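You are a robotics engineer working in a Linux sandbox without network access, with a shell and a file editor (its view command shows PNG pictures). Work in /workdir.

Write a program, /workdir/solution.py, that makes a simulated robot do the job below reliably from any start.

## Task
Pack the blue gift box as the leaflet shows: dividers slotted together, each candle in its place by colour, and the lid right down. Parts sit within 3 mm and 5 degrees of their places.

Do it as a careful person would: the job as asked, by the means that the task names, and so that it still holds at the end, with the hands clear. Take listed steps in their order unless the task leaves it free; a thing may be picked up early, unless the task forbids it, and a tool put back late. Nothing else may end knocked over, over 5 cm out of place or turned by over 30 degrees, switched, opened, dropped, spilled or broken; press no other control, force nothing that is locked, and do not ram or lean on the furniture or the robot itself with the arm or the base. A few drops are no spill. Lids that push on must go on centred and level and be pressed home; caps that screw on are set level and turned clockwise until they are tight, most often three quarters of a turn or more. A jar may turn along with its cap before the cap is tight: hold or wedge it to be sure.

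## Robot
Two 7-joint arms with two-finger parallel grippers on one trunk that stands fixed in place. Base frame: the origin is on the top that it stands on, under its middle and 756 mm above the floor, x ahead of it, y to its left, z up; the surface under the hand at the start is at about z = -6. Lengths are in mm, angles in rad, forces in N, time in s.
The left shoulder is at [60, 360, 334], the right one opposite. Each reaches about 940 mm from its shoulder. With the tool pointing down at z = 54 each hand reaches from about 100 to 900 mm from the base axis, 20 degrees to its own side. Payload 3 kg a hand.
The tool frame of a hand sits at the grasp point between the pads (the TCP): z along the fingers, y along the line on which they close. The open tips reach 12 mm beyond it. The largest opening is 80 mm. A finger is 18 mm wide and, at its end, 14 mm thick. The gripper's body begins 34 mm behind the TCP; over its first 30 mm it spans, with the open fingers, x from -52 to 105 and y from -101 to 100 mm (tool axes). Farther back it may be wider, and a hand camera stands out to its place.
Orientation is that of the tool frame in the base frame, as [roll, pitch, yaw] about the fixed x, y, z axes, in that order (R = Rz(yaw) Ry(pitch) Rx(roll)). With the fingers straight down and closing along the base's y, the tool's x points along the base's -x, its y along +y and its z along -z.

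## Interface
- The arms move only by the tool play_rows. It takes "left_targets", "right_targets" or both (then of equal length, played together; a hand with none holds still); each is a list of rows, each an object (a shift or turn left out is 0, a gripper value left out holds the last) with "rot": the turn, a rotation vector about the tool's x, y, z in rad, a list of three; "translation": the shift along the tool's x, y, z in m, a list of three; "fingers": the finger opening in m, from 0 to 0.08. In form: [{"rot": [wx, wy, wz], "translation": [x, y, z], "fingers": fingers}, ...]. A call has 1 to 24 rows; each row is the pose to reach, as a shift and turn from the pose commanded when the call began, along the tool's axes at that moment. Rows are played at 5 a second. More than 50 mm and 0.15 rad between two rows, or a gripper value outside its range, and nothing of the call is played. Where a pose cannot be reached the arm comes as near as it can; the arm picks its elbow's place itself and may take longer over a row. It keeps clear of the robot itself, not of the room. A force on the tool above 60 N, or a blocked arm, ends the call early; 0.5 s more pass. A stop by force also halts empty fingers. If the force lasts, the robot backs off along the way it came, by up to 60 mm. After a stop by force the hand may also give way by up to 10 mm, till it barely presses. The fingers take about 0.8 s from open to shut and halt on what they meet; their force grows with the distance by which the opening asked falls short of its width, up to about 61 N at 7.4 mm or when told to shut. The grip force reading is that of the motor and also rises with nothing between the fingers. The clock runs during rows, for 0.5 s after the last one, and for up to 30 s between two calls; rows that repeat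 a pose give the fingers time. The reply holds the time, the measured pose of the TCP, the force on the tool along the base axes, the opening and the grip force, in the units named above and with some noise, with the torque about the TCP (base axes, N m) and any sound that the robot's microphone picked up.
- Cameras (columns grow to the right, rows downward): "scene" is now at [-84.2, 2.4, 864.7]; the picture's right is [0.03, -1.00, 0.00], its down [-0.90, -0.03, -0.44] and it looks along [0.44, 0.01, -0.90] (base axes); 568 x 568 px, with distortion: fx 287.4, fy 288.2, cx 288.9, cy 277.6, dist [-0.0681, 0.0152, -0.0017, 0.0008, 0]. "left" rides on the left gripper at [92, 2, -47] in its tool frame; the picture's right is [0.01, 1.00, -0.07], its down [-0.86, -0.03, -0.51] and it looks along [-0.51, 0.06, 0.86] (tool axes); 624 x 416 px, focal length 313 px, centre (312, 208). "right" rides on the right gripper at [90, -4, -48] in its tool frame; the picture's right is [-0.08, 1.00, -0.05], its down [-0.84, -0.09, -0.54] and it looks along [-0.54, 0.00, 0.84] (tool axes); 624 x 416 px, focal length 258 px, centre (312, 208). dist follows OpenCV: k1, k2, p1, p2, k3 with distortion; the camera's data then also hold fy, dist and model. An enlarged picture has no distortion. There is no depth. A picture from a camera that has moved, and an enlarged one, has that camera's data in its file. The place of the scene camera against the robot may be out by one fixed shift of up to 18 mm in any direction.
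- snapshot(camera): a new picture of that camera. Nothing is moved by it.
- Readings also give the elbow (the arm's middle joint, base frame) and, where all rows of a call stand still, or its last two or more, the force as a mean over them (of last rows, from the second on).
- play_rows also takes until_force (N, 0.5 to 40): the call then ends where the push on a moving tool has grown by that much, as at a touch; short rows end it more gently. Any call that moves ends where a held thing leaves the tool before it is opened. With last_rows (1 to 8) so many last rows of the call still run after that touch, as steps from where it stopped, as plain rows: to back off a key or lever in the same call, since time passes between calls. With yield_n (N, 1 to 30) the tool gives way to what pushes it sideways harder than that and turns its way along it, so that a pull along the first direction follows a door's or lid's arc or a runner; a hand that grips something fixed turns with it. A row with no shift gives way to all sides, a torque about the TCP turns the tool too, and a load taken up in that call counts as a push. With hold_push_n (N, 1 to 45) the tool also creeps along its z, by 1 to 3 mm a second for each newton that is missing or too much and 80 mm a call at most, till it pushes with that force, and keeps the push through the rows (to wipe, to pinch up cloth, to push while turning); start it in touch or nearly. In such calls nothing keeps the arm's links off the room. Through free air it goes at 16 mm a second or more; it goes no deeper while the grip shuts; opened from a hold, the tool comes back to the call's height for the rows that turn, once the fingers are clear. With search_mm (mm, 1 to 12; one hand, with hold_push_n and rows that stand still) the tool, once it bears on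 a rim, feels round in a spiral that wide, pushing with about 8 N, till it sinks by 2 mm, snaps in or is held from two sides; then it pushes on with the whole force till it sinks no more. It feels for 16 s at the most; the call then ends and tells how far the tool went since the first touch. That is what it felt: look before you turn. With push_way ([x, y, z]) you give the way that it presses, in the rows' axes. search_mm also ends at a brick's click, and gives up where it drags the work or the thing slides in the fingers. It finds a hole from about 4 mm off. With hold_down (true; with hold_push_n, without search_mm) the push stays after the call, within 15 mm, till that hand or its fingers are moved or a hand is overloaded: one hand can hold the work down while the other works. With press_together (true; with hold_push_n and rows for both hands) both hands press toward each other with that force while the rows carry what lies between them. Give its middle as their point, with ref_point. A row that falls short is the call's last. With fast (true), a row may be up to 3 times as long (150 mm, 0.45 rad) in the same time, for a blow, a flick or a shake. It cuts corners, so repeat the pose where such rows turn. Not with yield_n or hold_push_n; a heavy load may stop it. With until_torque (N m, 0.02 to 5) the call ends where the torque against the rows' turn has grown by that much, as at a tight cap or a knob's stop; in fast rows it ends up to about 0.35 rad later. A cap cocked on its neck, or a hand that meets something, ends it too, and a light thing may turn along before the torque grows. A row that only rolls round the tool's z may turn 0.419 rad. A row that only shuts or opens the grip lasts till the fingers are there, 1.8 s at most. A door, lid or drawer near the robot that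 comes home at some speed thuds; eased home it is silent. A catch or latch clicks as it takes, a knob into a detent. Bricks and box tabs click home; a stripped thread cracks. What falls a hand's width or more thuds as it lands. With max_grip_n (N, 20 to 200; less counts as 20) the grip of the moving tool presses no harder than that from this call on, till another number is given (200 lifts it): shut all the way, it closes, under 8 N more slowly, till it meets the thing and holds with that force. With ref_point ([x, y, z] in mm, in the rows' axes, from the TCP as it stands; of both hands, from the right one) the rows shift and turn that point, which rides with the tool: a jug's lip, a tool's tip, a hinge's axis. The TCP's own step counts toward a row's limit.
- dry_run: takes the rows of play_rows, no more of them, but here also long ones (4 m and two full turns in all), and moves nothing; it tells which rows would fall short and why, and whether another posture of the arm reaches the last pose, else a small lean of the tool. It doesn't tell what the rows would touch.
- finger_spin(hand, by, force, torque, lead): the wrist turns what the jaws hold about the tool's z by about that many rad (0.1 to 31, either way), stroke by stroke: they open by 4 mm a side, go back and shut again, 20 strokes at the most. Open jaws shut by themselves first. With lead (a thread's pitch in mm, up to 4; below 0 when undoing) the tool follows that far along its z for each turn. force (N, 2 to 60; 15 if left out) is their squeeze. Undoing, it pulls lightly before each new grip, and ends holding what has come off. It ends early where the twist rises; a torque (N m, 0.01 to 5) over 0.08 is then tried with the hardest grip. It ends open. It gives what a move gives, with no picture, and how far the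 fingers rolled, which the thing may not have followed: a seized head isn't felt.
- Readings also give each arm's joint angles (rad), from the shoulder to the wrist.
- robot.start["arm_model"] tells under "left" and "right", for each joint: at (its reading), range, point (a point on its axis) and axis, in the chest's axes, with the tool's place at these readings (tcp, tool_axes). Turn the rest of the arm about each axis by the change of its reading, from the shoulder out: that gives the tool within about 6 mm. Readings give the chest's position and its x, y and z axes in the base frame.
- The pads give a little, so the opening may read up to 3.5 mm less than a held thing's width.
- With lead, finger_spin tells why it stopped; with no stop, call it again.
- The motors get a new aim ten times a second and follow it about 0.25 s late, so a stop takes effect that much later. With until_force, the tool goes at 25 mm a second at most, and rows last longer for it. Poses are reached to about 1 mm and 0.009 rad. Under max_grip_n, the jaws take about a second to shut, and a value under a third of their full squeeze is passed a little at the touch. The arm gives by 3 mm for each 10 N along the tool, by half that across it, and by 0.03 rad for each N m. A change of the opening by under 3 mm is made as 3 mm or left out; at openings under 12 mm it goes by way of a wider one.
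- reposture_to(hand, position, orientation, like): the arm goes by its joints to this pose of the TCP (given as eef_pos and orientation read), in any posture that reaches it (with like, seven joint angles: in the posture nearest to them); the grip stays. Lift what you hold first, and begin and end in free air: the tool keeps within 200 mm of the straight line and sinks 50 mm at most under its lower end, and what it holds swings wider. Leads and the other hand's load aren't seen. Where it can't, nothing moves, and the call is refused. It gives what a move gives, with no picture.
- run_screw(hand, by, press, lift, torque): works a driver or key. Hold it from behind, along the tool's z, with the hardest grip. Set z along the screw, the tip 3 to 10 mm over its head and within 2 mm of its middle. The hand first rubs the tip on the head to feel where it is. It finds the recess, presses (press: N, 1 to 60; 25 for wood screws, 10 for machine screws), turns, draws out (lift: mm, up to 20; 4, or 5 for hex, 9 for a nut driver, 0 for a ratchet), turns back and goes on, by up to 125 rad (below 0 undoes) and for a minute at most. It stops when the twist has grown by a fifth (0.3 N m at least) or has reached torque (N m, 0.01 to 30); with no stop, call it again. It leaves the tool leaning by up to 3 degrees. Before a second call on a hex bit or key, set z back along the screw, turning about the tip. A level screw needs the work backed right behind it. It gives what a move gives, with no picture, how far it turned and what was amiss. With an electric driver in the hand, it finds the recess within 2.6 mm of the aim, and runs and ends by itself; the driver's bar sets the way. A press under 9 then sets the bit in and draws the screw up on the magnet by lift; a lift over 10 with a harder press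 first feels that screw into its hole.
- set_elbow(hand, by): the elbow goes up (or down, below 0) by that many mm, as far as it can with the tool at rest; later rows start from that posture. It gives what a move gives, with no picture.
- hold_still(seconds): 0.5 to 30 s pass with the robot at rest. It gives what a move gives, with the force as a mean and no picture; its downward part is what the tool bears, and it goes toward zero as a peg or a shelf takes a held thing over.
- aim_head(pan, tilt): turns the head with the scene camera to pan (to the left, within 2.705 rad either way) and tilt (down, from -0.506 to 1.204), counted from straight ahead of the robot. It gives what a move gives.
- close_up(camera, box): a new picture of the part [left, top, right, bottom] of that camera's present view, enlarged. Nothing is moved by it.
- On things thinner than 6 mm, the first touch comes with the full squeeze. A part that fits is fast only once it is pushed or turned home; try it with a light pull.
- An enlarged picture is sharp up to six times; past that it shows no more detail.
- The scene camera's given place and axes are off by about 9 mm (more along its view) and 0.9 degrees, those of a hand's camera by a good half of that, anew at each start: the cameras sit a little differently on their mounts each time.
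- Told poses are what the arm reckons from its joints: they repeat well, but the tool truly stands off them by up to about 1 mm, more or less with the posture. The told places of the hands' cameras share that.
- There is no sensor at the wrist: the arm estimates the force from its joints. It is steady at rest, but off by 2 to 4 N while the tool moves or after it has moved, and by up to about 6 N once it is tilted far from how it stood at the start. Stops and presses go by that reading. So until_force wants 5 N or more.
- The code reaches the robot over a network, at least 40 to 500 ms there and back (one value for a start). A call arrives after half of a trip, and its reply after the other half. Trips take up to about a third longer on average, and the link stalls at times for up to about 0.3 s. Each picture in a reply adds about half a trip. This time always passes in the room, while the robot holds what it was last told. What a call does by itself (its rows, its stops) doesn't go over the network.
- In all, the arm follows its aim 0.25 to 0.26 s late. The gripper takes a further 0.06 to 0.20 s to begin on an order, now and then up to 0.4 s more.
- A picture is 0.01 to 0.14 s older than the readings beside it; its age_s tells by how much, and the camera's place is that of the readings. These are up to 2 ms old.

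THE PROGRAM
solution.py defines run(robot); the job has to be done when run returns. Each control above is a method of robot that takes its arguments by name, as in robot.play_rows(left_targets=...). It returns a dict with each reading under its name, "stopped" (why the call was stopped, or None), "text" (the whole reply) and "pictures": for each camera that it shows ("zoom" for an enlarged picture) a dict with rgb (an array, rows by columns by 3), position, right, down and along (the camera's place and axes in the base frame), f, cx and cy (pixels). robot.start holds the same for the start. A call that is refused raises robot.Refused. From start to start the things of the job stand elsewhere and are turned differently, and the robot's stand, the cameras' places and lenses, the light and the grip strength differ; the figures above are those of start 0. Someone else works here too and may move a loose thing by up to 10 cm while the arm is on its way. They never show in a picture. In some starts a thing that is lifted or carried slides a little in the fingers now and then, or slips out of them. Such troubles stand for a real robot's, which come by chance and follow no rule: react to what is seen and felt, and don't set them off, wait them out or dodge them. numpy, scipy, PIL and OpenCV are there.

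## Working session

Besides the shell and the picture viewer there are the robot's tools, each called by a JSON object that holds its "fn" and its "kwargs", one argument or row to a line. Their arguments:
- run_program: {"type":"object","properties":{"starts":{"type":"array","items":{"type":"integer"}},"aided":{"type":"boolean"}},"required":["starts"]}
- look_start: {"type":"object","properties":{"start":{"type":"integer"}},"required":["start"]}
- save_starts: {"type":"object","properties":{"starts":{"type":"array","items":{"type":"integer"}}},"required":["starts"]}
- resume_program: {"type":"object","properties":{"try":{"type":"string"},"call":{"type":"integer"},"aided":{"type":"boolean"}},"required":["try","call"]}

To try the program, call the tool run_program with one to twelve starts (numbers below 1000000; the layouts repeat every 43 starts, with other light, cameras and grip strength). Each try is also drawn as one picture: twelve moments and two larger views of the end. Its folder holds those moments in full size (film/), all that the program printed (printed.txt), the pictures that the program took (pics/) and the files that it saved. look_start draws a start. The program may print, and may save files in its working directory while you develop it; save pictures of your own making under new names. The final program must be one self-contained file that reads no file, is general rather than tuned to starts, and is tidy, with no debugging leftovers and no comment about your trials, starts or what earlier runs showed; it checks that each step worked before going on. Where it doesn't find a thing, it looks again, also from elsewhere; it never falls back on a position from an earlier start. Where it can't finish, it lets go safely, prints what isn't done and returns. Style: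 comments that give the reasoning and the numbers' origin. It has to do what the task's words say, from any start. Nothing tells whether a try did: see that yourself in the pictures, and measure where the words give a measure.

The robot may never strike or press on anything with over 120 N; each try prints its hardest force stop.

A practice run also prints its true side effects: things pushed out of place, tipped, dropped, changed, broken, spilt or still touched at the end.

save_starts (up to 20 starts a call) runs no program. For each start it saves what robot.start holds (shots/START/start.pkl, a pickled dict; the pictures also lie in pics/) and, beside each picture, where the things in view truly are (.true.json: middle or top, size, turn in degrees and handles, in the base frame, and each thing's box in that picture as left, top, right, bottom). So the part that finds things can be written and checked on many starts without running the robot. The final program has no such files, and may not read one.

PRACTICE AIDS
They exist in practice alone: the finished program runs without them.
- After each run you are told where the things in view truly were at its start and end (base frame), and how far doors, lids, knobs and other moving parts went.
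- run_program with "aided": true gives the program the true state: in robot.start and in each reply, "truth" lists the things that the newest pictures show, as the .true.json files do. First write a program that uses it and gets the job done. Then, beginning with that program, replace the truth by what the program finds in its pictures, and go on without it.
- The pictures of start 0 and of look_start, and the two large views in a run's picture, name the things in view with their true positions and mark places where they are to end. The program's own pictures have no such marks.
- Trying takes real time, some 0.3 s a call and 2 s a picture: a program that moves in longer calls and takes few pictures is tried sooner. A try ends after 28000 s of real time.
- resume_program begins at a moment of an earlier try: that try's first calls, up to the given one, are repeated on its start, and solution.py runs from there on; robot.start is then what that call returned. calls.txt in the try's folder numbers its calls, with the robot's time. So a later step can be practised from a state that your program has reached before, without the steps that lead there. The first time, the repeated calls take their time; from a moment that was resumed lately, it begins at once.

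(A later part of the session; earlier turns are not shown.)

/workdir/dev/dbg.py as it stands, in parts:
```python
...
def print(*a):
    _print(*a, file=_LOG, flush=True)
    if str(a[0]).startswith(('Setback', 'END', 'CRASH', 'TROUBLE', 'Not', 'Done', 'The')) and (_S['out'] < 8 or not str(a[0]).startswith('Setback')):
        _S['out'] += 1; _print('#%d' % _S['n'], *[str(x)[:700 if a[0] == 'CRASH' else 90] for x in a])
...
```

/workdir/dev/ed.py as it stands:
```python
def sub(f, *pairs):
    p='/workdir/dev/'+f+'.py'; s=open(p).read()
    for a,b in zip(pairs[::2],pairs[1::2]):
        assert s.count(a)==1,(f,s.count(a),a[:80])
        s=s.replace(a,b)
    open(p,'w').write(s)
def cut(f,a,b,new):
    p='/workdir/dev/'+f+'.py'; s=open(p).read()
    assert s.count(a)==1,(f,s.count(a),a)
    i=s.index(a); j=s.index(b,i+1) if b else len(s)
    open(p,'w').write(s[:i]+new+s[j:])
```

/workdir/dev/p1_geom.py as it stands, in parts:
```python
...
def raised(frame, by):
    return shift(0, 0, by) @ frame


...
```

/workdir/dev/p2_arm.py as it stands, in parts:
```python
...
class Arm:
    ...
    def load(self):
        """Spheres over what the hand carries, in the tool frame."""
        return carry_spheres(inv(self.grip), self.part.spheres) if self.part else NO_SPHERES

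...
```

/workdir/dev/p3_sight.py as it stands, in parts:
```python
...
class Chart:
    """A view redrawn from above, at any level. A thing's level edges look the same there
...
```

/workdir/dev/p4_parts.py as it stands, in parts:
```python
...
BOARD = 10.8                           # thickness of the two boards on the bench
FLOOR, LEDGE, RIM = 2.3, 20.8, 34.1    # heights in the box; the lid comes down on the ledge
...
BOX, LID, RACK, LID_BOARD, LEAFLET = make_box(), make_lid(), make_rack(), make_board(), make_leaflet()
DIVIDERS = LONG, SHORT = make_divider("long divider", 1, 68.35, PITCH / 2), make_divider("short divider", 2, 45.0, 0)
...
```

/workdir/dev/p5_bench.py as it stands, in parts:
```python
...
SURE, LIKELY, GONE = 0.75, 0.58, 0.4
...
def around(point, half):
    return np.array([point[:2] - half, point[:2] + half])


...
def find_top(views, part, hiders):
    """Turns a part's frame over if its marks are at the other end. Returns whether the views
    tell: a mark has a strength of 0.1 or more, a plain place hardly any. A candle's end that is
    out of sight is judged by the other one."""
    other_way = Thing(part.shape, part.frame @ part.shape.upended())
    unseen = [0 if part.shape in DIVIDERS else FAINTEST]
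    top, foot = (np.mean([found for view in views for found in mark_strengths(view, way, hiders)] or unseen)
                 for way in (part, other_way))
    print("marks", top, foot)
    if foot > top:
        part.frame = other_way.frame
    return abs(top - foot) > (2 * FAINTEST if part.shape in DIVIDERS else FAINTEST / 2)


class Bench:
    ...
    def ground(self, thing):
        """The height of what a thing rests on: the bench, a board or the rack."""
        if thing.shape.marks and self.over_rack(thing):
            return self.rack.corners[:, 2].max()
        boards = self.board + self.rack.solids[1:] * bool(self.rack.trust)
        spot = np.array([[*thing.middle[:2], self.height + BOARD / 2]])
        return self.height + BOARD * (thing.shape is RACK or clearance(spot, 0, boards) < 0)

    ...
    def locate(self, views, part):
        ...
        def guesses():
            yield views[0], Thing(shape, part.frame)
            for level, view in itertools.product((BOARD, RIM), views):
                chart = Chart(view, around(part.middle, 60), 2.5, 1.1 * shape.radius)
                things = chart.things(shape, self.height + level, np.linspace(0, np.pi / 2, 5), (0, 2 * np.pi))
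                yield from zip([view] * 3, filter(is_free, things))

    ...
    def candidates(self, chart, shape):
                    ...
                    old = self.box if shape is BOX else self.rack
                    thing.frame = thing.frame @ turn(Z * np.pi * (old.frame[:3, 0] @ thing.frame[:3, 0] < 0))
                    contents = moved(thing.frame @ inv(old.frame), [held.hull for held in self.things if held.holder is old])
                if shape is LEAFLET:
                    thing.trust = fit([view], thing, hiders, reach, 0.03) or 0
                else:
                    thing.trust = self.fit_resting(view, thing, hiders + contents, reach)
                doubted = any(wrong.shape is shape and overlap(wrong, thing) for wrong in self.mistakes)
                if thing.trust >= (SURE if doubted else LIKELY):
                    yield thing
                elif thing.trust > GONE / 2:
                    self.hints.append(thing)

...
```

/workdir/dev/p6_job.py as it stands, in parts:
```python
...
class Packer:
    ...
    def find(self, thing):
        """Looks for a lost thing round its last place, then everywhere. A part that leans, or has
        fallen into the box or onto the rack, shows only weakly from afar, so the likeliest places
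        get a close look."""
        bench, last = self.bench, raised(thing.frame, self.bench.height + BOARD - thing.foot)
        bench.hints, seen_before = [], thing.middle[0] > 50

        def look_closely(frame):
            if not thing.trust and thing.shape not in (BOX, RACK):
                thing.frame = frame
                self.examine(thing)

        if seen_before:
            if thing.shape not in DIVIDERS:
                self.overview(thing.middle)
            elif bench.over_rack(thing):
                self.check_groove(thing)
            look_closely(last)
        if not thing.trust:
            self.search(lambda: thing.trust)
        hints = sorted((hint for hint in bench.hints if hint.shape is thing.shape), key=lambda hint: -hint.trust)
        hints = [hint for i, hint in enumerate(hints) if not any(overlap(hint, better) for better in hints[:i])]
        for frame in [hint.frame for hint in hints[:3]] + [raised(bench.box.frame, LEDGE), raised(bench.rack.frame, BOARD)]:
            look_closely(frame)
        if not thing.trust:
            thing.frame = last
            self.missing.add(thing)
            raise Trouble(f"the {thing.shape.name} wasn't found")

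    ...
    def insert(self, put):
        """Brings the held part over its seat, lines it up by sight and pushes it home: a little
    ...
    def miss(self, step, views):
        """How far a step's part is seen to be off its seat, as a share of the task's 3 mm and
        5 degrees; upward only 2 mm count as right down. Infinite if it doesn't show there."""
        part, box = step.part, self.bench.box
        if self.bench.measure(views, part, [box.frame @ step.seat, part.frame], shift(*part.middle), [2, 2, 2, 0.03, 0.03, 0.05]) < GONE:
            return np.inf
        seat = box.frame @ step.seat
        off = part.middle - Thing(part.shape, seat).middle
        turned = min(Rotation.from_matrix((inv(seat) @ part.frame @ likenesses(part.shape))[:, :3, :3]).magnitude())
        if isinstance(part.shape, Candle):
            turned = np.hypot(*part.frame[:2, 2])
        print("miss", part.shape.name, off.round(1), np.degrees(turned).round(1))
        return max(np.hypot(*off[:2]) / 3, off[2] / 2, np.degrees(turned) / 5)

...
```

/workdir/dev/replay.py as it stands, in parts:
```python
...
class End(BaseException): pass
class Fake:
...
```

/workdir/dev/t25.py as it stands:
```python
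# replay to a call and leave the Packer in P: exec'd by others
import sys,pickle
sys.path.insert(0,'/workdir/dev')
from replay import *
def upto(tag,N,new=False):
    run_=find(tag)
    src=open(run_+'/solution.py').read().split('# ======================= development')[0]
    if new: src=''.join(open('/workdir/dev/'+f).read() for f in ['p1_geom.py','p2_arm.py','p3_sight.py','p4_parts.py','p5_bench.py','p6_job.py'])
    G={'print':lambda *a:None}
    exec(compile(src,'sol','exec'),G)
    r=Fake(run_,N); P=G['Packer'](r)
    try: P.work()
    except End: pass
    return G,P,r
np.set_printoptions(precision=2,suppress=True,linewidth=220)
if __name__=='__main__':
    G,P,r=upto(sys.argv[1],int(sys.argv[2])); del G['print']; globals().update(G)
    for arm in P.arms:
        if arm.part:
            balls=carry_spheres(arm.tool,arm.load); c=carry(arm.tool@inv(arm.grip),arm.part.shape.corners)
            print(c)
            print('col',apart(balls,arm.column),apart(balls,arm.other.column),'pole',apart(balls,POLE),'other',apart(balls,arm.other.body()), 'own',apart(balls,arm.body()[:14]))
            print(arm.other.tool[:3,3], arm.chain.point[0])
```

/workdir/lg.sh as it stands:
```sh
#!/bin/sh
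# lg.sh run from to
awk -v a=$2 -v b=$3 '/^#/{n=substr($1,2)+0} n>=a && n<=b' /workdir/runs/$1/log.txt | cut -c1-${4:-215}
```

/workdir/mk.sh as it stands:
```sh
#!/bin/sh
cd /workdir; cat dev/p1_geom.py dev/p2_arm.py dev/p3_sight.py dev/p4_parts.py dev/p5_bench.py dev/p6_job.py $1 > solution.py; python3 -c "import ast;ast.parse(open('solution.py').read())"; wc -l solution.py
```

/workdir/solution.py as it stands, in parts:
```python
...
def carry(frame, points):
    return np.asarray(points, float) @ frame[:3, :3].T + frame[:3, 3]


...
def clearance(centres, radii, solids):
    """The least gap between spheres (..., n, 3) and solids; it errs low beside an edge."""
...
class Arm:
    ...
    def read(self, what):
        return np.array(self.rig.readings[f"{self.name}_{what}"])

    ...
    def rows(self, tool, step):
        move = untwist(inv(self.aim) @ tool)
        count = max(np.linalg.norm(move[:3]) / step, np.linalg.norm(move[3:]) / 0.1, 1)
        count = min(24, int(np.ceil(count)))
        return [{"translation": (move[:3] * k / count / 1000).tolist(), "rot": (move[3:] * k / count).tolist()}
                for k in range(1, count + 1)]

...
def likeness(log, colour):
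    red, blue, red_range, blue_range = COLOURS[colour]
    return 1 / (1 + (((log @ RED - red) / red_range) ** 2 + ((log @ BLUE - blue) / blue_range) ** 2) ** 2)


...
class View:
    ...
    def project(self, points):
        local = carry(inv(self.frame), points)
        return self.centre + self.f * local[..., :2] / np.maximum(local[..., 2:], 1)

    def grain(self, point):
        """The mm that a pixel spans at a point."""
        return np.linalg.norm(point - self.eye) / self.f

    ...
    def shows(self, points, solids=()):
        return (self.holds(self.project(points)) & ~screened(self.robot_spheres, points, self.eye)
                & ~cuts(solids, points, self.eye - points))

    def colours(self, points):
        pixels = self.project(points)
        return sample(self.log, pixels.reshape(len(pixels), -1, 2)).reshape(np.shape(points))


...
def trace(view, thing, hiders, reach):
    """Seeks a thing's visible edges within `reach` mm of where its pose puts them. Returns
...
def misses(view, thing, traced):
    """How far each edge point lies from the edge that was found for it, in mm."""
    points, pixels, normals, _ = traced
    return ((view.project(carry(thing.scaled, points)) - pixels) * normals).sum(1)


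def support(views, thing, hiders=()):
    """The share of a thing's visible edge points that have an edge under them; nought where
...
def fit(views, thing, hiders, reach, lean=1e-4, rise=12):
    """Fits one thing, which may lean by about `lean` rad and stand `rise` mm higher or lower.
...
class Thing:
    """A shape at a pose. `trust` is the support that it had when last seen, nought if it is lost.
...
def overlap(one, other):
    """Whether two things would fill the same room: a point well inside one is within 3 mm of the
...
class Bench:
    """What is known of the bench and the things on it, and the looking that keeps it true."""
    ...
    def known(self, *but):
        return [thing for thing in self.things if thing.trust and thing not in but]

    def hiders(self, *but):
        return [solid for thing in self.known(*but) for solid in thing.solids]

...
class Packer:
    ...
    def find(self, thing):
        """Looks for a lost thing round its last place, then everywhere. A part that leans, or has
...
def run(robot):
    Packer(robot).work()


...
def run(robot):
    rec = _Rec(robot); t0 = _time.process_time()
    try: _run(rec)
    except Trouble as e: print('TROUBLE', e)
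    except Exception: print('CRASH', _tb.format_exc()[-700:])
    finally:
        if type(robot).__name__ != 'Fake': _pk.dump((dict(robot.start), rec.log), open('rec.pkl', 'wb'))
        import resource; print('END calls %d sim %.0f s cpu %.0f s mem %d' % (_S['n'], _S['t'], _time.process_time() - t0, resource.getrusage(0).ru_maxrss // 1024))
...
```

```bash
cd /workdir && ./lg.sh 032_start47 130 160 170; echo;  ./lg.sh 032_start53 128 165 170; ./lg.sh 032_start53 246 392 170 | grep -v "^marks\|overview" | head -30;  ./lg.sh 032_start47 325 563 150 | grep -v "^marks\|overview\|locate" | head -30
```

```text
#141 t256 check_groove short divider@[333. 258. 106.] -> 0.00 ERR[  2.1 -11.1  65.5] tilt 85
marks 0.0 0.08537727026493103
marks 0.0 0.0
marks 0.00951164098363427 -0.0009207830745939227
marks -0.00035774912968901396 0.0
marks 0.001179912006649849 0.0003111400420875033
marks 0.0018168005508400293 0.001724892712046542
marks 0.0 0.0
marks 0.018228888095181223 0.0551758333425478
#147 t275 locate  -> 3 views short divider@[333. 258.  23.] 0.00 z-axis [-0.01 -0.01  1.  ] ERR[  2.1 -11.1 -16.9] tilt 85
#151 t283 search  -> box@[319.  87.  13.] 0.84; rack@[304. 340.  13.] 1.00; lid@[ 372. -245.   29.] 0.88; leaflet@[ 587. -313.  130.] 0.99; long divider@[319.  87.  14.] 
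#151 t283 find short divider@[333. 258. 106.] -> None
marks 0.0036350342578621467 0.001430937857338618
marks 0.009274566134912557 -3.5800167684209294e-05
marks 0.000580476390789654 0.00011241528162034622
marks 0.0035057252779598577 -5.958456505772772e-05
marks 0.02103248031976652 0.06149993854367414
marks 0.0022584173909084614 0.003188166590431153
marks 0.0006948229054429718 0.0011003663111569758
marks 0.0012205552387864332 0.000154863681331701
marks 0.002977630522345079 -0.0014431088697767214
marks 0.0031032721038609127 -0.00041599864108472773
marks 0.00373186789007369 0.005875526840160656
marks 0.004452798027595108 -7.735631170602969e-05
marks 0.013153229294809068 0.005185417239945614
marks 0.0014109908801363533 0.0028472273985231055
marks 0.0030496379081154973 0.0020873880088338537
marks 0.0011475722396331973 0.00162217911842049
marks 0.0005828831888893809 0.058413800275007026
marks 0.018586816825150586 0.0
marks 0.07174230139070081 0.00312363361852663
#157 t295 locate  -> 3 views short divider@[689.  49.  12.] 0.00 z-axis [ 0. -0.  1.] ERR[364.4 -14.8  -2.1] tilt 0
Setback: the short divider isn't where it was.
marks 0.002565889991877162 0.003439859001038533
marks 0.0026664473746717842 -0.0006399963911325988
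marks 0.001721275005611915 -0.0006584944982784835
marks 0.0031858091950863294 0.004637950133347586
marks 0.00032363723149741574 -7.654723370856525e-05
marks 4.252216242286175e-05 0.0022551253269056807
marks 0.004577888361339743 0.0017661800344151014
marks 0.00010687370315911465 0.00010776310363494294
marks -0.00010299390148277299 0.0013676760432103363
marks 0.00018893632834472707 0.02335645450278922
marks 0.0034485324181370786 0.04623240388804308
marks 0.015288925988309152 0.00024060283743278753
marks -9.109922022784885e-05 0.004066390406680955
marks 0.003638509584210442 0.0018230202425330673
marks 0.0032143550471037423 0.002189818517263427
marks 0.0029628433242573217 0.0002144928819554816
marks 0.01129991416315245 0.0012047588742334012
marks 0.003642531246202846 0.015255237761501764
marks 0.007968698375527035 0.004171586911481469

#143 t283 check_groove short divider@[319. 229. 111.] -> 0.00 ERR[ 0.5  0.6 76.1] tilt 0
marks 0.0036198944500360998 0.00030517808720621894
marks 0.0003627780015817497 0.0005899256893819715
marks 0.0026662466515650746 0.0016405239650555854
marks 0.000555998269086192 0.009761747542031471
marks -0.0031975134630890054 0.0018879165198826804
marks 0.002340244310925984 7.966007400705098e-05
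marks 0.0006421673241381793 0.007882427469556651
marks 0.007953146172476267 0.005449616936568194
marks -0.003891577071096263 0.014659236068267946
#152 t300 locate  -> 3 views short divider@[319. 229.  25.] 0.00 z-axis [-0.02 -0.01  1.  ] ERR[  0.5   0.6 -10.2] tilt 0
#156 t310 search  -> box@[298.  50.  15.] 0.83; rack@[297. 303.  15.] 1.00; lid@[ 355. -281.   31.] 0.84; leaflet@[ 584. -318.  131.] 0.99; long divider@[298.  50.  16.] 
#156 t310 find short divider@[319. 229. 111.] -> None
marks 0.005960609952536454 0.0035396617941159045
marks -0.00024624437166387986 0.0003624368392022258
marks -0.000760721192519867 -2.321728052413763e-05
marks -0.0008384780227656012 0.006374807825440573
marks 0.0001829963618756275 0.00039344219638647515
marks 0.0024598999170639554 0.0026997790534381296
marks -4.66726227245709e-05 -0.0012029149713613345
marks 0.0012658713934754827 0.003657726009954924
marks 0.00480103867962055 0.0051113899803033646
marks 0.0037705461921201835 0.00018060951419965506
marks 0.001396618525656655 0.001752859801588554
marks 0.0006729252604222693 0.008644327205968198
marks 0.0009476242531964267 0.01041934637733124
marks 0.00624399135732464 0.001446962257111529
marks -0.00710253993266019 -0.00021915733912670002
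marks 0.0052343733570918705 -0.00017586820992779133
marks -0.00039428298728369157 0.011659003235210618
#162 t327 locate  -> 3 views short divider@[ 366. -157.   10.] 0.00 z-axis [ 1.   -0.06  0.  ] ERR[  44.7 -206.5   -5.6] tilt 0
Setback: the short divider isn't where it was.
marks 0.0027089230012690524 0.0021956663483467236
marks -0.0002986122697271748 0.0024105851524323513
marks 0.0005923063431847592 0.0001299565441952935
marks -0.00040350234362060986 0.0048578728305359595
marks 0.004929841276351255 0.0011532183346741956
marks 0.003186517941570477 0.0012657675399669367
marks 0.0027072114510988477 0.002286064239413072
marks -0.00040446593225747056 0.0037255789688899208
marks 0.002300861968296927 0.0008362053870967666
marks 0.00887125634849284 0.003913095328184413
marks 0.0005584643001694707 0.007078527363815494
marks 0.006473540497492394 -0.0014104876842286843
marks 0.007309160251050833 0.001924125578060099
marks -0.003992947720245256 0.0014898242235818274
marks 0.008143713399446782 0.014420284479035077
marks 0.0030738797721037575 2.3091911813821753e-06
#246 t557 locate  -> 3 views short divider@[242. 277.  24.] 0.00 z-axis [-0. -0.  1.] ERR[-76.7  49.1 -10.5] tilt 0
Setback: the short divider isn't where it was.
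#252 t570 check_groove short divider@[242. 277.  24.] -> 0.00 ERR[-76.7  49.1 -10.5] tilt 0
#258 t580 locate  -> 3 views short divider@[242. 277.  24.] 0.00 z-axis [-0. -0.  1.] ERR[-76.7  49.1 -10.5] tilt 0
#265 t593 search  -> box@[298.  50.  15.] 0.83; rack@[297. 303.  15.] 1.00; lid@[ 355. -281.   31.] 0.84; leaflet@[ 584. -318.  131.] 0.99; long divider@[298.  50.  16.] 
#265 t593 find short divider@[242. 277.  24.] -> None
#275 t619 locate  -> 3 views short divider@[537. -42.  14.] 0.00 z-axis [0. 0. 1.] ERR[216.3 -91.3  -2.3] tilt 0
Setback: the short divider isn't where it was.
#285 t644 locate  -> 3 views short divider@[537. -42.  24.] 0.00 z-axis [0. 0. 1.] ERR[216.3 -91.3   8.5] tilt 0
#290 t654 search  -> box@[298.  50.  15.] 0.83; rack@[297. 303.  15.] 1.00; lid@[ 355. -281.   31.] 0.84; leaflet@[ 584. -318.  131.] 0.99; long divider@[298.  50.  16.] 
#290 t654 find short divider@[537. -42.  14.] -> None
#302 t683 locate  -> 3 views short divider@[525.  11.  14.] 0.00 z-axis [-0. -0.  1.] ERR[203.7 -38.3  -2.3] tilt 0
Setback: the short divider isn't where it was.
#312 t707 locate  -> 3 views short divider@[525.  11.  24.] 0.00 z-axis [-0. -0.  1.] ERR[203.7 -38.3   8.5] tilt 0
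#319 t722 search  -> box@[298.  50.  15.] 0.83; rack@[297. 303.  15.] 1.00; lid@[ 355. -281.   31.] 0.84; leaflet@[ 584. -318.  131.] 0.99; long divider@[298.  50.  16.] 
#319 t722 find short divider@[525.  11.  14.] -> None
#329 t743 locate  -> 3 views short divider@[538. 163.  -0.] 0.00 z-axis [ 0.33  0.94 -0.  ] ERR[218.9 -64.8 -35.4] tilt 0
Setback: the short divider isn't where it was.
#339 t766 locate  -> 3 views short divider@[538. 163.  10.] 0.00 z-axis [ 0.33  0.94 -0.  ] ERR[218.9 -64.8 -24.6] tilt 0
#349 t790 search  -> box@[298.  50.  15.] 0.83; rack@[297. 303.  15.] 1.00; lid@[ 355. -281.   31.] 0.84; leaflet@[ 584. -318.  131.] 0.99; long divider@[298.  50.  16.] 
#349 t790 find short divider@[538. 163.  -0.] -> None
#358 t811 locate  -> 3 views short divider@[319. 229.  33.] 0.78 z-axis [0.05 0.   1.  ] ERR[-0.1  1.5 -2.3] tilt 0
#358 t811 fetch  -> short divider@[319. 229.  33.] right d1.1 c1.0(3 deg) w2 / right d1.1 c1.1(0 deg) w2
#364 t829 sight right short divider@[319. 229.  33.] True -> 0.00 ERR[-0.1  1.5 -2.3] tilt 0
#367 t833 sight right short divider@[319. 229.  33.] False -> 0.00 ERR[-0.1  1.5 -2.3] tilt 0
#377 t850 measure_held  -> short divider box [298.4  50.7  -1.4  -0.    0.   -1.2] grip [26.6  0.1 25.2  0.2 -0.7 -0. ] sup (0.93,0.94,0.88,0.93) gap 2.3 left ERR[-0.4  0
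#380 t855 measure_held  -> short divider box [298.2  50.5  -1.1  -0.    0.   -1.2] grip [26.8  0.1 25.3  0.2 -0.8 -0. ] sup (0.87,0.93,0.87,0.98) gap 2.3 left ERR[-0.2  0
#384 t865 lower  -> -0.3 F[-2.1 -0.5  5.6]
miss short divider [0.2 0.5 0.6] 0.6
#389 t871 miss  -> 0.30 ERR[-0.3  0.9  0.2] tilt 0 sup (0.65,0.88)
Setback: the short divider isn't where it was.
#337 t722 search  -> box@[319.  87.  13.] 0.84; rack@[304. 340.  13.] 1.00; lid@[ 372. -245.   29.] 0.88; leaflet@[ 587. -313.  130.] 0.99; long divid
#337 t722 find short divider@[ 362. -330.    9.] -> None
#350 t755 search  -> box@[319.  87.  13.] 0.84; rack@[304. 340.  13.] 1.00; lid@[ 372. -245.   29.] 0.88; leaflet@[ 587. -313.  130.] 0.99; long divid
#350 t755 find purple candle@[304. 232.  31.] -> None
#370 t794 search  -> box@[319.  87.  13.] 0.84; rack@[304. 340.  13.] 1.00; lid@[ 372. -245.   29.] 0.88; leaflet@[ 587. -313.  130.] 0.99; long divid
#370 t794 find short divider@[532. 105.  -2.] -> None
Setback: the short divider isn't where it was.
#415 t888 search  -> box@[319.  87.  13.] 0.84; rack@[304. 340.  13.] 1.00; lid@[ 372. -245.   29.] 0.88; leaflet@[ 587. -313.  130.] 0.99; long divid
#415 t888 find short divider@[532.  92.  -2.] -> None
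#424 t909 find purple candle@[304. 232.  31.] -> None
Setback: the short divider isn't where it was.
#455 t986 search  -> box@[319.  87.  13.] 0.84; rack@[304. 340.  13.] 1.00; lid@[ 372. -245.   29.] 0.88; leaflet@[ 587. -313.  130.] 0.99; long divid
#455 t986 find short divider@[280.  46.  12.] -> None
#463 t1005 find purple candle@[303. 232.  31.] -> None
#469 t1016 fetch  -> short divider@[283.  99.  34.] left d1.1 c1.8(9 deg) w30 / NONE
#472 t1026 sight left short divider@[283.  99.  34.] True -> 3.05 ERR[-41.4  37.7  20.4] tilt 0
#475 t1030 sight left short divider@[284. 102.  34.] False -> 0.16 ERR[-41.4  37.6  20.4] tilt 0
Setback: the short divider isn't in the fingers.
#506 t1094 search  -> box@[319.  87.  14.] 0.99; rack@[304. 340.  13.] 1.00; lid@[ 372. -245.   29.] 0.88; leaflet@[ 587. -313.  130.] 0.99; long divi
#506 t1094 find short divider@[284. 102.  34.] -> None
#518 t1124 search  -> box@[319.  87.  14.] 0.99; rack@[304. 340.  13.] 1.00; lid@[ 372. -245.   29.] 0.88; leaflet@[ 587. -313.  130.] 0.99; long divi
#518 t1124 find purple candle@[303. 232.  30.] -> None
Setback: the short divider isn't where it was.
#536 t1165 search  -> box@[319.  87.  14.] 0.99; rack@[304. 340.  13.] 1.00; lid@[ 372. -245.   29.] 0.88; leaflet@[ 587. -313.  130.] 0.99; long divi
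#536 t1165 find short divider@[ 362. -330.    9.] -> None
#549 t1197 search  -> box@[319.  87.  14.] 0.99; rack@[304. 340.  13.] 1.00; lid@[ 372. -245.   29.] 0.88; leaflet@[ 587. -313.  130.] 0.99; long divi
#549 t1197 find purple candle@[304. 232.  31.] -> None
#555 t1212 find short divider@[282.  90.  12.] -> None
#561 t1228 fetch  -> short divider@[324. 109.  15.] NONE / NONE
```

```bash
cd /workdir && python3 - <<'E'
import sys; sys.path.insert(0,'/workdir/dev')
from ed import *
sub('p5_bench', '''            for level, view in itertools.product((BOARD, RIM), views):
                chart = Chart(view, around(part.middle, 60), 2.5, 1.1 * shape.radius)
                things = chart.things(shape, self.height + level, np.linspace(0, np.pi / 2, 5), (0, 2 * np.pi))
''', '''            for level, view in itertools.product((self.ground(part) + BOARD / 2, self.height + RIM), views):
                chart = Chart(view, around(part.middle, 60), 2.5, 1.1 * shape.radius)
                things = chart.things(shape, level, np.linspace(0, np.pi / 2, 5), (0, 2 * np.pi))
''', '''                if thing.trust >= (SURE if doubted else LIKELY):
                    yield thing
''', '''                if thing.trust >= (SURE if doubted else LIKELY) and shape not in DIVIDERS:  # many edges pass for those
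                    yield thing
''', '''    print("marks", top, foot)
''', '')
sub('p6_job', '''        bench, last = self.bench, raised(thing.frame, self.bench.height + BOARD - thing.foot)
''', '''        bench, last = self.bench, raised(thing.frame, self.bench.ground(thing) - thing.foot)
''', '''        hints = sorted((hint for hint in bench.hints if hint.shape is thing.shape), key=lambda hint: -hint.trust)
''', '''        hints = sorted((hint for hint in bench.hints if hint.shape is thing.shape),
                       key=lambda hint: seen_before * np.linalg.norm(hint.middle - last[:3, 3]) / 800 - hint.trust)
''', '''raised(bench.rack.frame, BOARD)]''', '''raised(bench.rack.frame, RACK.high[2])]''',
'''        print("miss", part.shape.name, off.round(1), np.degrees(turned).round(1))
''', '')
E
sed -i "s/^_RANGE, _MODES = .*/_RANGE, _MODES = (3, 10), ['way', 'box', 'box']/" dev/fault1.py
./mk.sh "dev/dbg.py dev/fault1.py"
python3 - <<'E'
import pickle,glob,numpy as np
for f in sorted(glob.glob('/workdir/shots/*/start.pkl'),key=lambda f:int(f.split('/')[-2])):
    s=pickle.load(open(f,'rb')); r=np.random.default_rng(int(abs(s['left_eef_pos'][0])*10)); print(f.split('/')[-2],r.integers(3,10),round(r.uniform(20,80)),['way','box','box'][r.integers(3)],end=' | ')
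E
```

```text
2350 solution.py
0 4 64 box | 1 9 47 way | 2 4 55 box | 3 6 76 way | 4 9 78 box | 5 7 23 box | 6 5 56 box | 7 5 76 way | 8 9 50 box | 9 6 70 box | 10 5 35 box | 11 8 60 box | 12 5 49 box | 13 9 45 way | 14 7 74 box | 15 8 73 box | 16 4 28 box | 17 5 42 way | 18 5 45 box | 19 5 33 way | 20 9 29 box | 21 4 44 box | 22 8 38 box | 23 7 40 box | 24 6 80 box | 25 9 34 way | 26 7 78 way | 27 9 65 way | 28 9 31 way | 29 4 71 way | 30 5 77 box | 
```

{"fn": "run_program", "kwargs": {
  "starts": [2,4,9,11,13,17],
  "aided": true
}}

```text
start 2: the program ran to its end; ended at 1586 s after 975 calls; force stops 0; side effects: none; picture: runs/033_start2/film.png
truly, at the start (base frame, mm): gift box middle [381.0, 7.0, 16.0], turned 49.0 degrees; long divider middle [237.0, 282.0, 27.0], turned 110.0 degrees; short divider middle [278.0, 297.0, 27.0], turned 110.0 degrees; short divider middle [319.0, 311.0, 27.0], turned 110.0 degrees; cream votive middle [372.0, 346.0, 37.0], turned 91.0 degrees; purple votive middle [387.0, 226.0, 37.0], turned 48.0 degrees; yellow votive middle [306.0, -162.0, 36.0], turned 139.0 degrees; yellow votive middle [176.0, -241.0, 26.0], turned -102.0 degrees; purple votive middle [270.0, -214.0, 36.0], turned -49.0 degrees; cream votive middle [401.0, 424.0, 37.0], turned 79.0 degrees; gift box lid middle [407.0, -222.0, 40.0], turned -98.0 degrees; yellow t-shirt middle [600.0, 95.0, 44.0], its own corners (two of the hem, then the upper outer ends) [[500.0, 129.0, 0.0], [532.0, 113.0, 0.0], [507.0, 47.0, 29.0], [507.0, 61.0, 2.0]], the middle of its top edge [660.0, 78.0, 77.0], 12% lying open; gift box leaflet middle [637.0, -317.0, 131.0], turned -85.0 degrees; divider board middle [315.0, 309.0, 9.0], turned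 -70.0 degrees; lid board middle [381.0, -278.0, 3.0], turned -84.0 degrees
truly, at the end (base frame, mm): gift box middle [381.0, 7.0, 16.0], turned 49.0 degrees; long divider middle [380.0, 8.0, 16.0], turned 49.0 degrees; short divider middle [365.0, -10.0, 16.0], turned 139.0 degrees; short divider middle [396.0, 25.0, 16.0], turned 139.0 degrees; cream votive middle [394.0, 58.0, 29.0], turned 110.0 degrees; purple votive middle [398.0, -9.0, 29.0], turned 22.0 degrees; yellow votive middle [333.0, -13.0, 29.0], turned 143.0 degrees; yellow votive middle [428.0, 27.0, 29.0], turned 67.0 degrees; purple votive middle [364.0, 22.0, 29.0], turned 1.0 degrees; cream votive middle [368.0, -43.0, 29.0], turned 53.0 degrees; gift box lid middle [407.0, -222.0, 40.0], turned -98.0 degrees; divider board middle [315.0, 310.0, 9.0], turned -70.0 degrees; lid board middle [381.0, -278.0, 3.0], turned -84.0 degrees; gift box leaflet middle [637.0, -317.0, 131.0], turned -85.0 degrees
#186 The FAULT purple candle 4 55 box
#190 Setback: the held thing left the tool.
#206 Setback: the purple candle isn't where it was.
#220 Setback: the purple candle isn't where it was.
#272 Setback: the purple candle wasn't found.
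#303 Setback: the cream candle caught on an edge.
#348 Setback: the cream candle caught on an edge.
#483 Setback: the purple candle wasn't found.
#975 Not done: purple candle, lid.
#975 END calls 975 sim 1586 s cpu 185 s mem 277

start 4: the program ran to its end; ended at 681 s after 432 calls; force stops 0; side effects: none; picture: runs/033_start4/film.png
truly, at the start (base frame, mm): gift box middle [319.0, 87.0, 13.0], turned -74.0 degrees; long divider middle [261.0, 342.0, 24.0], turned 87.0 degrees; short divider middle [304.0, 340.0, 24.0], turned 87.0 degrees; short divider middle [346.0, 338.0, 24.0], turned 87.0 degrees; purple votive middle [201.0, -212.0, 34.0], turned 131.0 degrees; cream votive middle [452.0, 404.0, 34.0], turned -40.0 degrees; yellow votive middle [455.0, 322.0, 34.0], turned -173.0 degrees; yellow votive middle [210.0, -128.0, 34.0], turned 71.0 degrees; cream votive middle [199.0, -285.0, 34.0], turned 145.0 degrees; purple votive middle [304.0, 232.0, 34.0], turned 89.0 degrees; gift box lid middle [372.0, -245.0, 38.0], turned 15.0 degrees; gift box leaflet middle [590.0, -313.0, 128.0], turned -94.0 degrees; yellow t-shirt middle [613.0, 105.0, 41.0], its own corners (two of the hem, then the upper outer ends) [[517.0, 151.0, -3.0], [548.0, 131.0, -3.0], [514.0, 69.0, 26.0], [516.0, 83.0, -1.0]], the middle of its top edge [670.0, 80.0, 74.0], 12% lying open; lid board middle [327.0, -223.0, 1.0], turned -95.0 degrees; divider board middle [342.0, 338.0, 6.0], turned -93.0 degrees
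truly, at the end (base frame, mm): gift box middle [321.0, 85.0, 13.0], turned -73.0 degrees; cream votive middle [343.0, 92.0, 26.0], turned -59.0 degrees; yellow votive middle [311.0, 34.0, 26.0], turned 113.0 degrees; gift box lid middle [320.0, 85.0, 48.0], turned -73.0 degrees; divider board middle [342.0, 338.0, 6.0], turned -93.0 degrees; gift box leaflet middle [590.0, -313.0, 128.0], turned -94.0 degrees; lid board middle [327.0, -223.0, 1.0], turned -95.0 degrees
#367 The FAULT lid 9 78 box
#371 Setback: the held thing left the tool.
#432 Done: the box is packed and shut.
#432 END calls 432 sim 680 s cpu 76 s mem 261

start 9: the program ran to its end; ended at 674 s after 416 calls; force stops 0; side effects: none; picture: runs/033_start9/film.png
truly, at the start (base frame, mm): gift box middle [411.0, 175.0, 13.0], turned 153.0 degrees; long divider middle [256.0, 425.0, 24.0], turned 89.0 degrees; short divider middle [298.0, 424.0, 24.0], turned 89.0 degrees; short divider middle [340.0, 423.0, 24.0], turned 89.0 degrees; purple votive middle [283.0, -97.0, 34.0], turned 16.0 degrees; cream votive middle [492.0, 456.0, 23.0], turned 92.0 degrees; yellow votive middle [398.0, 514.0, 33.0], turned 83.0 degrees; yellow votive middle [158.0, -67.0, 23.0], turned -101.0 degrees; cream votive middle [197.0, -254.0, 34.0], turned 78.0 degrees; purple votive middle [402.0, 419.0, 33.0], turned 4.0 degrees; gift box lid middle [395.0, -153.0, 38.0], turned 119.0 degrees; gift box leaflet middle [588.0, -212.0, 129.0], turned -92.0 degrees; lid board middle [330.0, -169.0, 2.0], turned -93.0 degrees; yellow t-shirt middle [613.0, 159.0, 42.0], its own corners (two of the hem, then the upper outer ends) [[517.0, 206.0, -2.0], [548.0, 186.0, -3.0], [514.0,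 124.0, 26.0], [516.0, 138.0, 0.0]], the middle of its top edge [670.0, 135.0, 75.0], 12% lying open; divider board middle [335.0, 423.0, 7.0], turned -91.0 degrees
truly, at the end (base frame, mm): gift box middle [411.0, 175.0, 13.0], turned 153.0 degrees; cream votive middle [422.0, 194.0, 26.0], turned 94.0 degrees; yellow votive middle [381.0, 215.0, 26.0], turned 57.0 degrees; gift box lid middle [412.0, 174.0, 47.0], turned 153.0 degrees; divider board middle [335.0, 423.0, 7.0], turned -91.0 degrees
#250 The FAULT yellow candle 6 70 box
#254 Setback: the held thing left the tool.
#416 Done: the box is packed and shut.
#416 END calls 416 sim 674 s cpu 84 s mem 280

start 11: the program ran to its end; ended at 769 s after 439 calls; force stops 0; side effects: none; picture: runs/033_start11/film.png
truly, at the start (base frame, mm): gift box middle [430.0, -74.0, 16.0], turned -50.0 degrees; long divider middle [269.0, 215.0, 28.0], turned 94.0 degrees; short divider middle [313.0, 217.0, 28.0], turned 94.0 degrees; short divider middle [357.0, 220.0, 28.0], turned 94.0 degrees; cream votive middle [483.0, 335.0, 37.0], turned -15.0 degrees; purple votive middle [438.0, 225.0, 38.0], turned 109.0 degrees; yellow votive middle [301.0, -457.0, 37.0], turned 16.0 degrees; yellow votive middle [282.0, -299.0, 37.0], turned -90.0 degrees; purple votive middle [365.0, 116.0, 38.0], turned -170.0 degrees; cream votive middle [274.0, -238.0, 37.0], turned 115.0 degrees; gift box lid middle [465.0, -336.0, 41.0], turned -114.0 degrees; gift box leaflet middle [673.0, -368.0, 131.0], turned -84.0 degrees; lid board middle [409.0, -345.0, 3.0], turned -85.0 degrees; yellow t-shirt middle [634.0, 31.0, 44.0], its own corners (two of the hem, then the upper outer ends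) [[532.0, 63.0, 0.0], [565.0, 48.0, 0.0], [541.0, -18.0, 29.0], [541.0, -5.0, 2.0]], the middle of its top edge [694.0, 15.0, 77.0], 12% lying open; divider board middle [352.0, 220.0, 9.0], turned -86.0 degrees
truly, at the end (base frame, mm): gift box middle [430.0, -75.0, 16.0], turned -50.0 degrees; long divider middle [431.0, -75.0, 17.0], turned 130.0 degrees; short divider middle [446.0, -93.0, 17.0], turned 40.0 degrees; short divider middle [415.0, -56.0, 17.0], turned 40.0 degrees; cream votive middle [479.0, -97.0, 30.0], turned -65.0 degrees; purple votive middle [449.0, -59.0, 30.0], turned 54.0 degrees; yellow votive middle [419.0, -22.0, 30.0], turned 25.0 degrees; yellow votive middle [443.0, -127.0, 30.0], turned -62.0 degrees; purple votive middle [412.0, -90.0, 30.0], turned -174.0 degrees; cream votive middle [381.0, -53.0, 30.0], turned 170.0 degrees; gift box lid middle [465.0, -336.0, 41.0], turned -114.0 degrees; lid board middle [409.0, -345.0, 3.0], turned -85.0 degrees; divider board middle [352.0, 220.0, 9.0], turned -86.0 degrees
#221 Setback: the cream candle isn't where it was.
#336 The FAULT cream candle 8 60 box
#340 Setback: the held thing left the tool.
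#352 Setback: the cream candle isn't where it was.
#362 Setback: the cream candle isn't where it was.
#370 Setback: the cream candle isn't where it was.
#379 Setback: the cream candle isn't where it was.
#387 Setback: the cream candle isn't where it was.
#439 Not done: cream candle, lid.
#439 END calls 439 sim 769 s cpu 108 s mem 278

start 13: the program ran to its end; ended at 713 s after 451 calls; force stops 0; side effects: none; picture: runs/033_start13/film.png
truly, at the start (base frame, mm): gift box middle [343.0, 52.0, 12.0], turned 155.0 degrees; long divider middle [298.0, 288.0, 24.0], turned 81.0 degrees; short divider middle [341.0, 281.0, 24.0], turned 81.0 degrees; short divider middle [385.0, 275.0, 24.0], turned 81.0 degrees; cream votive middle [243.0, -270.0, 34.0], turned -45.0 degrees; purple votive middle [202.0, -343.0, 34.0], turned 164.0 degrees; yellow votive middle [515.0, 359.0, 34.0], turned -25.0 degrees; yellow votive middle [241.0, -404.0, 34.0], turned -114.0 degrees; purple votive middle [415.0, 146.0, 34.0], turned 22.0 degrees; cream votive middle [336.0, 176.0, 34.0], turned -123.0 degrees; gift box lid middle [366.0, -279.0, 38.0], turned -88.0 degrees; yellow t-shirt middle [630.0, 14.0, 41.0], its own corners (two of the hem, then the upper outer ends) [[534.0, 60.0, -4.0], [565.0, 41.0, -4.0], [531.0, -22.0, 25.0], [534.0, -8.0, -1.0]], the middle of its top edge [688.0, -10.0, 73.0], 12% lying open; gift box leaflet middle [589.0, -364.0, 127.0], turned -94.0 degrees; divider board middle [380.0, 276.0, 6.0], turned -99.0 degrees; lid board middle [326.0, -301.0, 0.0], turned -90.0 degrees
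truly, at the end (base frame, mm): gift box middle [343.0, 53.0, 12.0], turned 155.0 degrees; yellow votive middle [376.0, 11.0, 26.0], turned -80.0 degrees; gift box lid middle [343.0, 53.0, 48.0], turned -26.0 degrees; lid board middle [326.0, -301.0, 0.0], turned -90.0 degrees; gift box leaflet middle [589.0, -364.0, 127.0], turned -94.0 degrees; divider board middle [380.0, 276.0, 6.0], turned -99.0 degrees
#191 Setback: no free way for the right arm.
#334 Setback: the yellow candle isn't where it was.
#405 The FAULT lid 9 45 way
#409 Setback: the held thing left the tool.
#451 Done: the box is packed and shut.
#451 END calls 451 sim 713 s cpu 83 s mem 274

start 17: the program ran to its end; ended at 911 s after 490 calls; force stops 0; side effects: none; picture: runs/033_start17/film.png
truly, at the start (base frame, mm): gift box middle [402.0, 42.0, 14.0], turned -47.0 degrees; long divider middle [297.0, 312.0, 26.0], turned 86.0 degrees; short divider middle [341.0, 309.0, 26.0], turned 86.0 degrees; short divider middle [385.0, 306.0, 26.0], turned 86.0 degrees; cream votive middle [323.0, 196.0, 35.0], turned 123.0 degrees; purple votive middle [225.0, -186.0, 36.0], turned -39.0 degrees; yellow votive middle [473.0, 297.0, 35.0], turned -151.0 degrees; yellow votive middle [274.0, -178.0, 36.0], turned -164.0 degrees; purple votive middle [468.0, 206.0, 35.0], turned -31.0 degrees; cream votive middle [208.0, -368.0, 36.0], turned -90.0 degrees; gift box lid middle [357.0, -296.0, 39.0], turned 163.0 degrees; yellow t-shirt middle [609.0, 39.0, 42.0], its own corners (two of the hem, then the upper outer ends) [[513.0, 85.0, -2.0], [544.0, 66.0, -2.0], [510.0, 4.0, 27.0], [512.0, 18.0, 0.0]], the middle of its top edge [666.0, 15.0, 75.0], 12% lying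 open; gift box leaflet middle [595.0, -352.0, 129.0], turned -92.0 degrees; divider board middle [380.0, 306.0, 7.0], turned -94.0 degrees
truly, at the end (base frame, mm): gift box middle [403.0, 40.0, 14.0], turned -47.0 degrees; short divider middle [387.0, 58.0, 15.0], turned 43.0 degrees; short divider middle [420.0, 23.0, 15.0], turned 43.0 degrees; yellow votive middle [418.0, -11.0, 27.0], turned 126.0 degrees; purple votive middle [386.0, 24.0, 27.0], turned -32.0 degrees; gift box lid middle [404.0, 41.0, 50.0], turned 133.0 degrees; divider board middle [380.0, 306.0, 7.0], turned -94.0 degrees; lid board middle [323.0, -293.0, 2.0], turned -95.0 degrees; gift box leaflet middle [595.0, -352.0, 129.0], turned -92.0 degrees
#152 Setback: the purple candle isn't where it was.
#209 Setback: the purple candle isn't in the fingers.
#239 The FAULT purple candle 5 42 way
#243 Setback: the held thing left the tool.
#490 Done: the box is packed and shut.
#490 END calls 490 sim 911 s cpu 100 s mem 274
```

```bash
cd /workdir && ./lg.sh 033_start2 186 272 170; echo;  ./lg.sh 033_start11 336 365 170; echo; ./lg.sh 033_start9 250 290 170; echo; ./lg.sh 033_start4 367 432 170; ./lg.sh 033_start13 183 200 170
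```

```text
#194 t314 overview [363.   23.1  99.5] -> None
#200 t330 locate  -> 3 views purple candle@[364.  22.  25.] 0.76 z-axis [-0.02 -0.    1.  ] ERR[-0.1 -0.1 -0.6] tilt 0
#200 t330 find purple candle@[363.  23. 100.] -> None
#206 t341 locate  -> 3 views purple candle@[364.  22.  25.] 0.00 z-axis [-0.02 -0.    1.  ] ERR[-0.1 -0.1 -0.6] tilt 0
Setback: the purple candle isn't where it was.
#208 t346 overview [364.   21.9  24.5] -> None
#214 t355 locate  -> 3 views purple candle@[364.  22.  25.] 0.74 z-axis [-0.02  0.02  1.  ] ERR[ 0.2 -0.2 -0.6] tilt 0
#214 t355 find purple candle@[364.  22.  25.] -> None
#220 t368 locate  -> 3 views purple candle@[364.  22.  25.] 0.00 z-axis [-0.02  0.02  1.  ] ERR[ 0.2 -0.2 -0.6] tilt 0
Setback: the purple candle isn't where it was.
#222 t373 overview [364.3  21.7  24.6] -> None
#228 t381 locate  -> 3 views purple candle@[364.  22.  23.] 0.00 z-axis [-0.02  0.02  1.  ] ERR[ 0.2 -0.2 -2.7] tilt 0
#235 t392 overview [200 330] -> None
#239 t398 overview [ 200 -330] -> None
#241 t401 overview [330  60] -> None
#244 t406 overview [330 -60] -> None
#247 t412 overview [480 380] -> None
#251 t416 overview [ 480 -380] -> None
#253 t421 overview [130 100] -> None
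#255 t424 overview [ 130 -100] -> None
#258 t430 overview [300 520] -> None
#260 t432 overview [ 300 -520] -> None
#260 t432 search  -> box@[380.   8.  15.] 0.81; rack@[278. 297.  15.] 1.00; lid@[ 406. -222.   31.] 0.93; leaflet@[ 631. -316.  134.] 0.99; long divider@[381.   7.  16.] 
#266 t444 locate  -> 3 views purple candle@[380.   8.  43.] 0.00 z-axis [-0.  0.  1.] ERR[ 16.4 -14.5  18.1] tilt 0
#272 t455 locate  -> 3 views purple candle@[278. 297.  45.] 0.00 z-axis [ 0. -0.  1.] ERR[-85.6 275.1  19.8] tilt 0
#272 t455 find purple candle@[364.  22.  25.] !! the purple candle wasn't found
Setback: the purple candle wasn't found.
#272 t455 fetch  -> cream candle@[400. 424.  33.] left d0.8 c1.2(11 deg) w39 / left d0.8 c1.7(11 deg) w39

#346 t554 overview [381.5 -52.6 101.5] -> None
#346 t554 find cream candle@[382. -53. 102.] -> None
#352 t567 locate  -> 3 views cream candle@[379. -52.  23.] 0.00 z-axis [-0. -0.  1.] ERR[-1.8  1.4 -3.2] tilt 0
Setback: the cream candle isn't where it was.
#354 t575 overview [379.2 -51.6  22.9] -> None
#354 t575 find cream candle@[379. -52.  23.] -> None
#362 t590 locate  -> 3 views cream candle@[379. -52.  23.] 0.00 z-axis [-0. -0.  1.] ERR[-1.8  1.5 -3.2] tilt 0
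Setback: the cream candle isn't where it was.
#364 t596 overview [379.2 -51.5  22.9] -> None
#364 t596 find cream candle@[379. -52.  23.] -> None

#260 t409 overview [440.7 134.   96.9] -> None
#266 t426 locate  -> 3 views yellow candle@[442. 135.  22.] 0.81 z-axis [-0. -0.  1.] ERR[ 0.1  0.3 -0.5] tilt 0
#266 t426 find yellow candle@[441. 134.  97.] -> None
#272 t440 locate  -> 3 views yellow candle@[442. 134.  23.] 0.75 z-axis [0.02 0.04 1.  ] ERR[ 0.  -0.8  0.4] tilt 0
#272 t440 fetch  -> yellow candle@[442. 134.  23.] right d0.0 c2.6(2 deg) w38 / right d0.0 c2.2(0 deg) w38
#278 t455 sight right yellow candle@[442. 134.  23.] True -> 1.65 ERR[-1.1 -1.9  0.4] tilt 0
#281 t458 sight right yellow candle@[441. 133.  23.] False -> 0.52 ERR[-0.8 -1.5  0.4] tilt 0

#377 t592 overview [319.7  85.9 113.6] -> None
#385 t606 locate  -> 3 views lid@[320.  86.  38.] 0.79 z-axis [0.01 0.   1.  ] ERR[ 0.1 -0.   0.3] tilt 0
#385 t606 find lid@[320.  86. 114.] -> None
#391 t622 locate  -> 3 views lid@[320.  86.  38.] 0.76 z-axis [ 0. -0.  1.] ERR[0.  0.1 0.4] tilt 0
#391 t622 fetch  -> lid@[320.  86.  38.] left d0.8 c1.0(12 deg) w18 / left d0.8 c1.0(11 deg) w18
#397 t632 sight left lid@[320.  86.  38.] True -> 0.34 ERR[0.1 0.1 0.4] tilt 0
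#400 t636 sight left lid@[320.  86.  38.] False -> 0.38 ERR[ 0.3 -0.2  0.5] tilt 0
#410 t648 measure_held  -> lid box [319.6  85.6  -3.3   0.   -0.  -73.3] grip [-11.6   0.2  57.1  -0.3 -11.7   0. ] sup (None,0.81,0.82,0.86) gap 16.3 right ERR[ 0.2 -0.7
#413 t651 measure_held  -> lid box [319.5  85.1  -3.5   0.   -0.  -73.3] grip [-11.6   0.3  57.   -0.3 -11.5   0. ] sup (None,0.81,0.69,0.87) gap 16.3 right ERR[-0.4 -0.5
#423 t665 lower  -> -0.5 F[-5.1  2.3 21.5]
#428 t671 miss  -> 0.13 ERR[-0.1 -0.1  0.4] tilt 0 sup (0.68,0.68)
Done: the box is packed and shut.
END calls 432 sim 680 s cpu 76 s mem 261
#187 t285 miss  -> 0.09 ERR[-0.1  1.1 -0.1] tilt 0 sup (0.75,0.74)
#187 t285 fetch  -> purple candle@[ 196. -336.   19.] right d4.4 c7.7(36 deg) w39 / NONE
Setback: no free way for the right arm.
#200 t316 locate  -> 3 views purple candle@[ 202. -344.   29.] 0.72 z-axis [-0.    0.01  1.  ] ERR[ 0.3 -0.5 -0.8] tilt 0
#200 t316 fetch  -> purple candle@[ 202. -344.   29.] right d3.2 c3.8(46 deg) w39 / right d3.2 c1.8(46 deg) w39
```

```bash
cd /workdir && cat > dev/t26.py <<'E'
# replay to a locate call and show why
import sys; sys.path.insert(0,'/workdir/dev')
from t25 import *
run_=find(sys.argv[1]); N=int(sys.argv[2])
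exec(compile(open(run_+'/solution.py').read().split('# ======================= development')[0],'sol','exec'))
_S={}; exec(open(run_+'/solution.py').read().split('# dev only')[1].split('\n',1)[1]) if '# dev only' in open(run_+'/solution.py').read() else 0
r=Fake(run_); old=Bench.locate
def draw(b,views,things,name,hid):
    ims=[]
    for v in views:
        im=np.ascontiguousarray(np.uint8(np.clip(np.exp(v.log)-25,0,255))[...,::-1])
        for t in things:
            near=max(.7,1.2*v.grain(t.middle)); tr=trace(v,t,hid,2*near)
            if len(tr[0]):
              for p,ok in zip(v.project(carry(t.scaled,tr[0])),tr[3]&(abs(misses(v,t,tr))<near)): cv2.circle(im,tuple(int(x) for x in np.round(p*8)),8,(0,255,0) if ok else (0,0,255),-1,cv2.LINE_AA,3)
        ims.append(im[:,100:-100])
    cv2.imwrite(name,np.hstack(ims))
def loc(self,views,part):
    if r.i<N: return old(self,views,part)
    hid=self.hiders(part); t=Thing(part.shape,part.frame)
    print('start',t.middle,support(views,t,hid),[support([v],t,hid) for v in views])
    print(fit([views[0]],t,hid,6,0.1),t.middle,t.frame[:3,2]); print(fit(views,t,hid,8,0.2),t.middle,t.frame[:3,2],[o.shape.name for o in self.known(part,self.box,self.leaflet) if overlap(t,o)],clearance(carry(t.scaled,t.shape.rows[:,:3]),0,hid))
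    t=Thing(part.shape,part.frame); print('direct',fit(views,t,hid,4,0.05),t.middle,t.frame[:3,2],[o.shape.name for o in self.known(part,self.box,self.leaflet) if overlap(t,o)])
    for v in views:
        for c,s in t.shape.patches.items():
            s=carry(t.scaled,s); print(likeness(v.colours(s),c),v.shows(s,hid))
    draw(self,views,[t],'/workdir/m%d.png'%N,hid); raise End()
Bench.locate=loc
try: run(r)
except End: pass
E
export OMP_NUM_THREADS=1; python3 dev/t26.py 033_start2 206 > /tmp/a.txt & python3 dev/t26.py 033_start11 352; wait; cat /tmp/a.txt
```

```text
Setback: the cream candle isn't where it was.
The FAULT cream candle 8 60 box
Setback: the held thing left the tool.
start [379.16 -51.61  22.91] 0.483695652173913 [0.6451612903225806, 0.3064516129032258, 0.5]
0.9032258064516129 [381.76 -54.8   26.99] [-0.01  0.01  1.  ]
0.9202127659574468 [380.58 -53.41  25.23] [-0.01  0.01  1.  ] ['short divider'] -0.7030628451870882
direct 0.925531914893617 [380.58 -53.4   25.23] [-0.01  0.01  1.  ] ['short divider']
[0.75 1.   0.98 1.   0.98 0.98] [ True  True  True  True  True  True]
[0.35 0.99 0.99 0.05 0.75 0.98] [ True  True  True  True  True  True]
[0.98 0.97 0.98 0.98 0.95 0.97] [ True  True  True  True  True  True]
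The FAULT purple candle 4 55 box
Setback: the held thing left the tool.
start [363.99  21.9   24.54] 0.6802030456852792 [0.6575342465753424, 0.6774193548387096, 0.7096774193548387]
0.7916666666666666 [364.15  21.37  25.79] [-0.03  0.03  1.  ]
0.7371134020618557 [364.25  21.42  24.91] [-0.01  0.03  1.  ] ['short divider'] 0.33247334182075017
direct 0.7216494845360825 [364.21  21.45  24.9 ] [-0.01  0.02  1.  ] ['short divider']
[0.99 0.96 0.98 1.   1.   0.96] [ True  True  True  True  True  True]
[0.38 0.92 0.99 0.48 0.99 0.97] [ True  True  True  True  True  True]
[0.99 0.95 0.99 0.94 0.99 0.38] [False  True  True  True  True  True]
```

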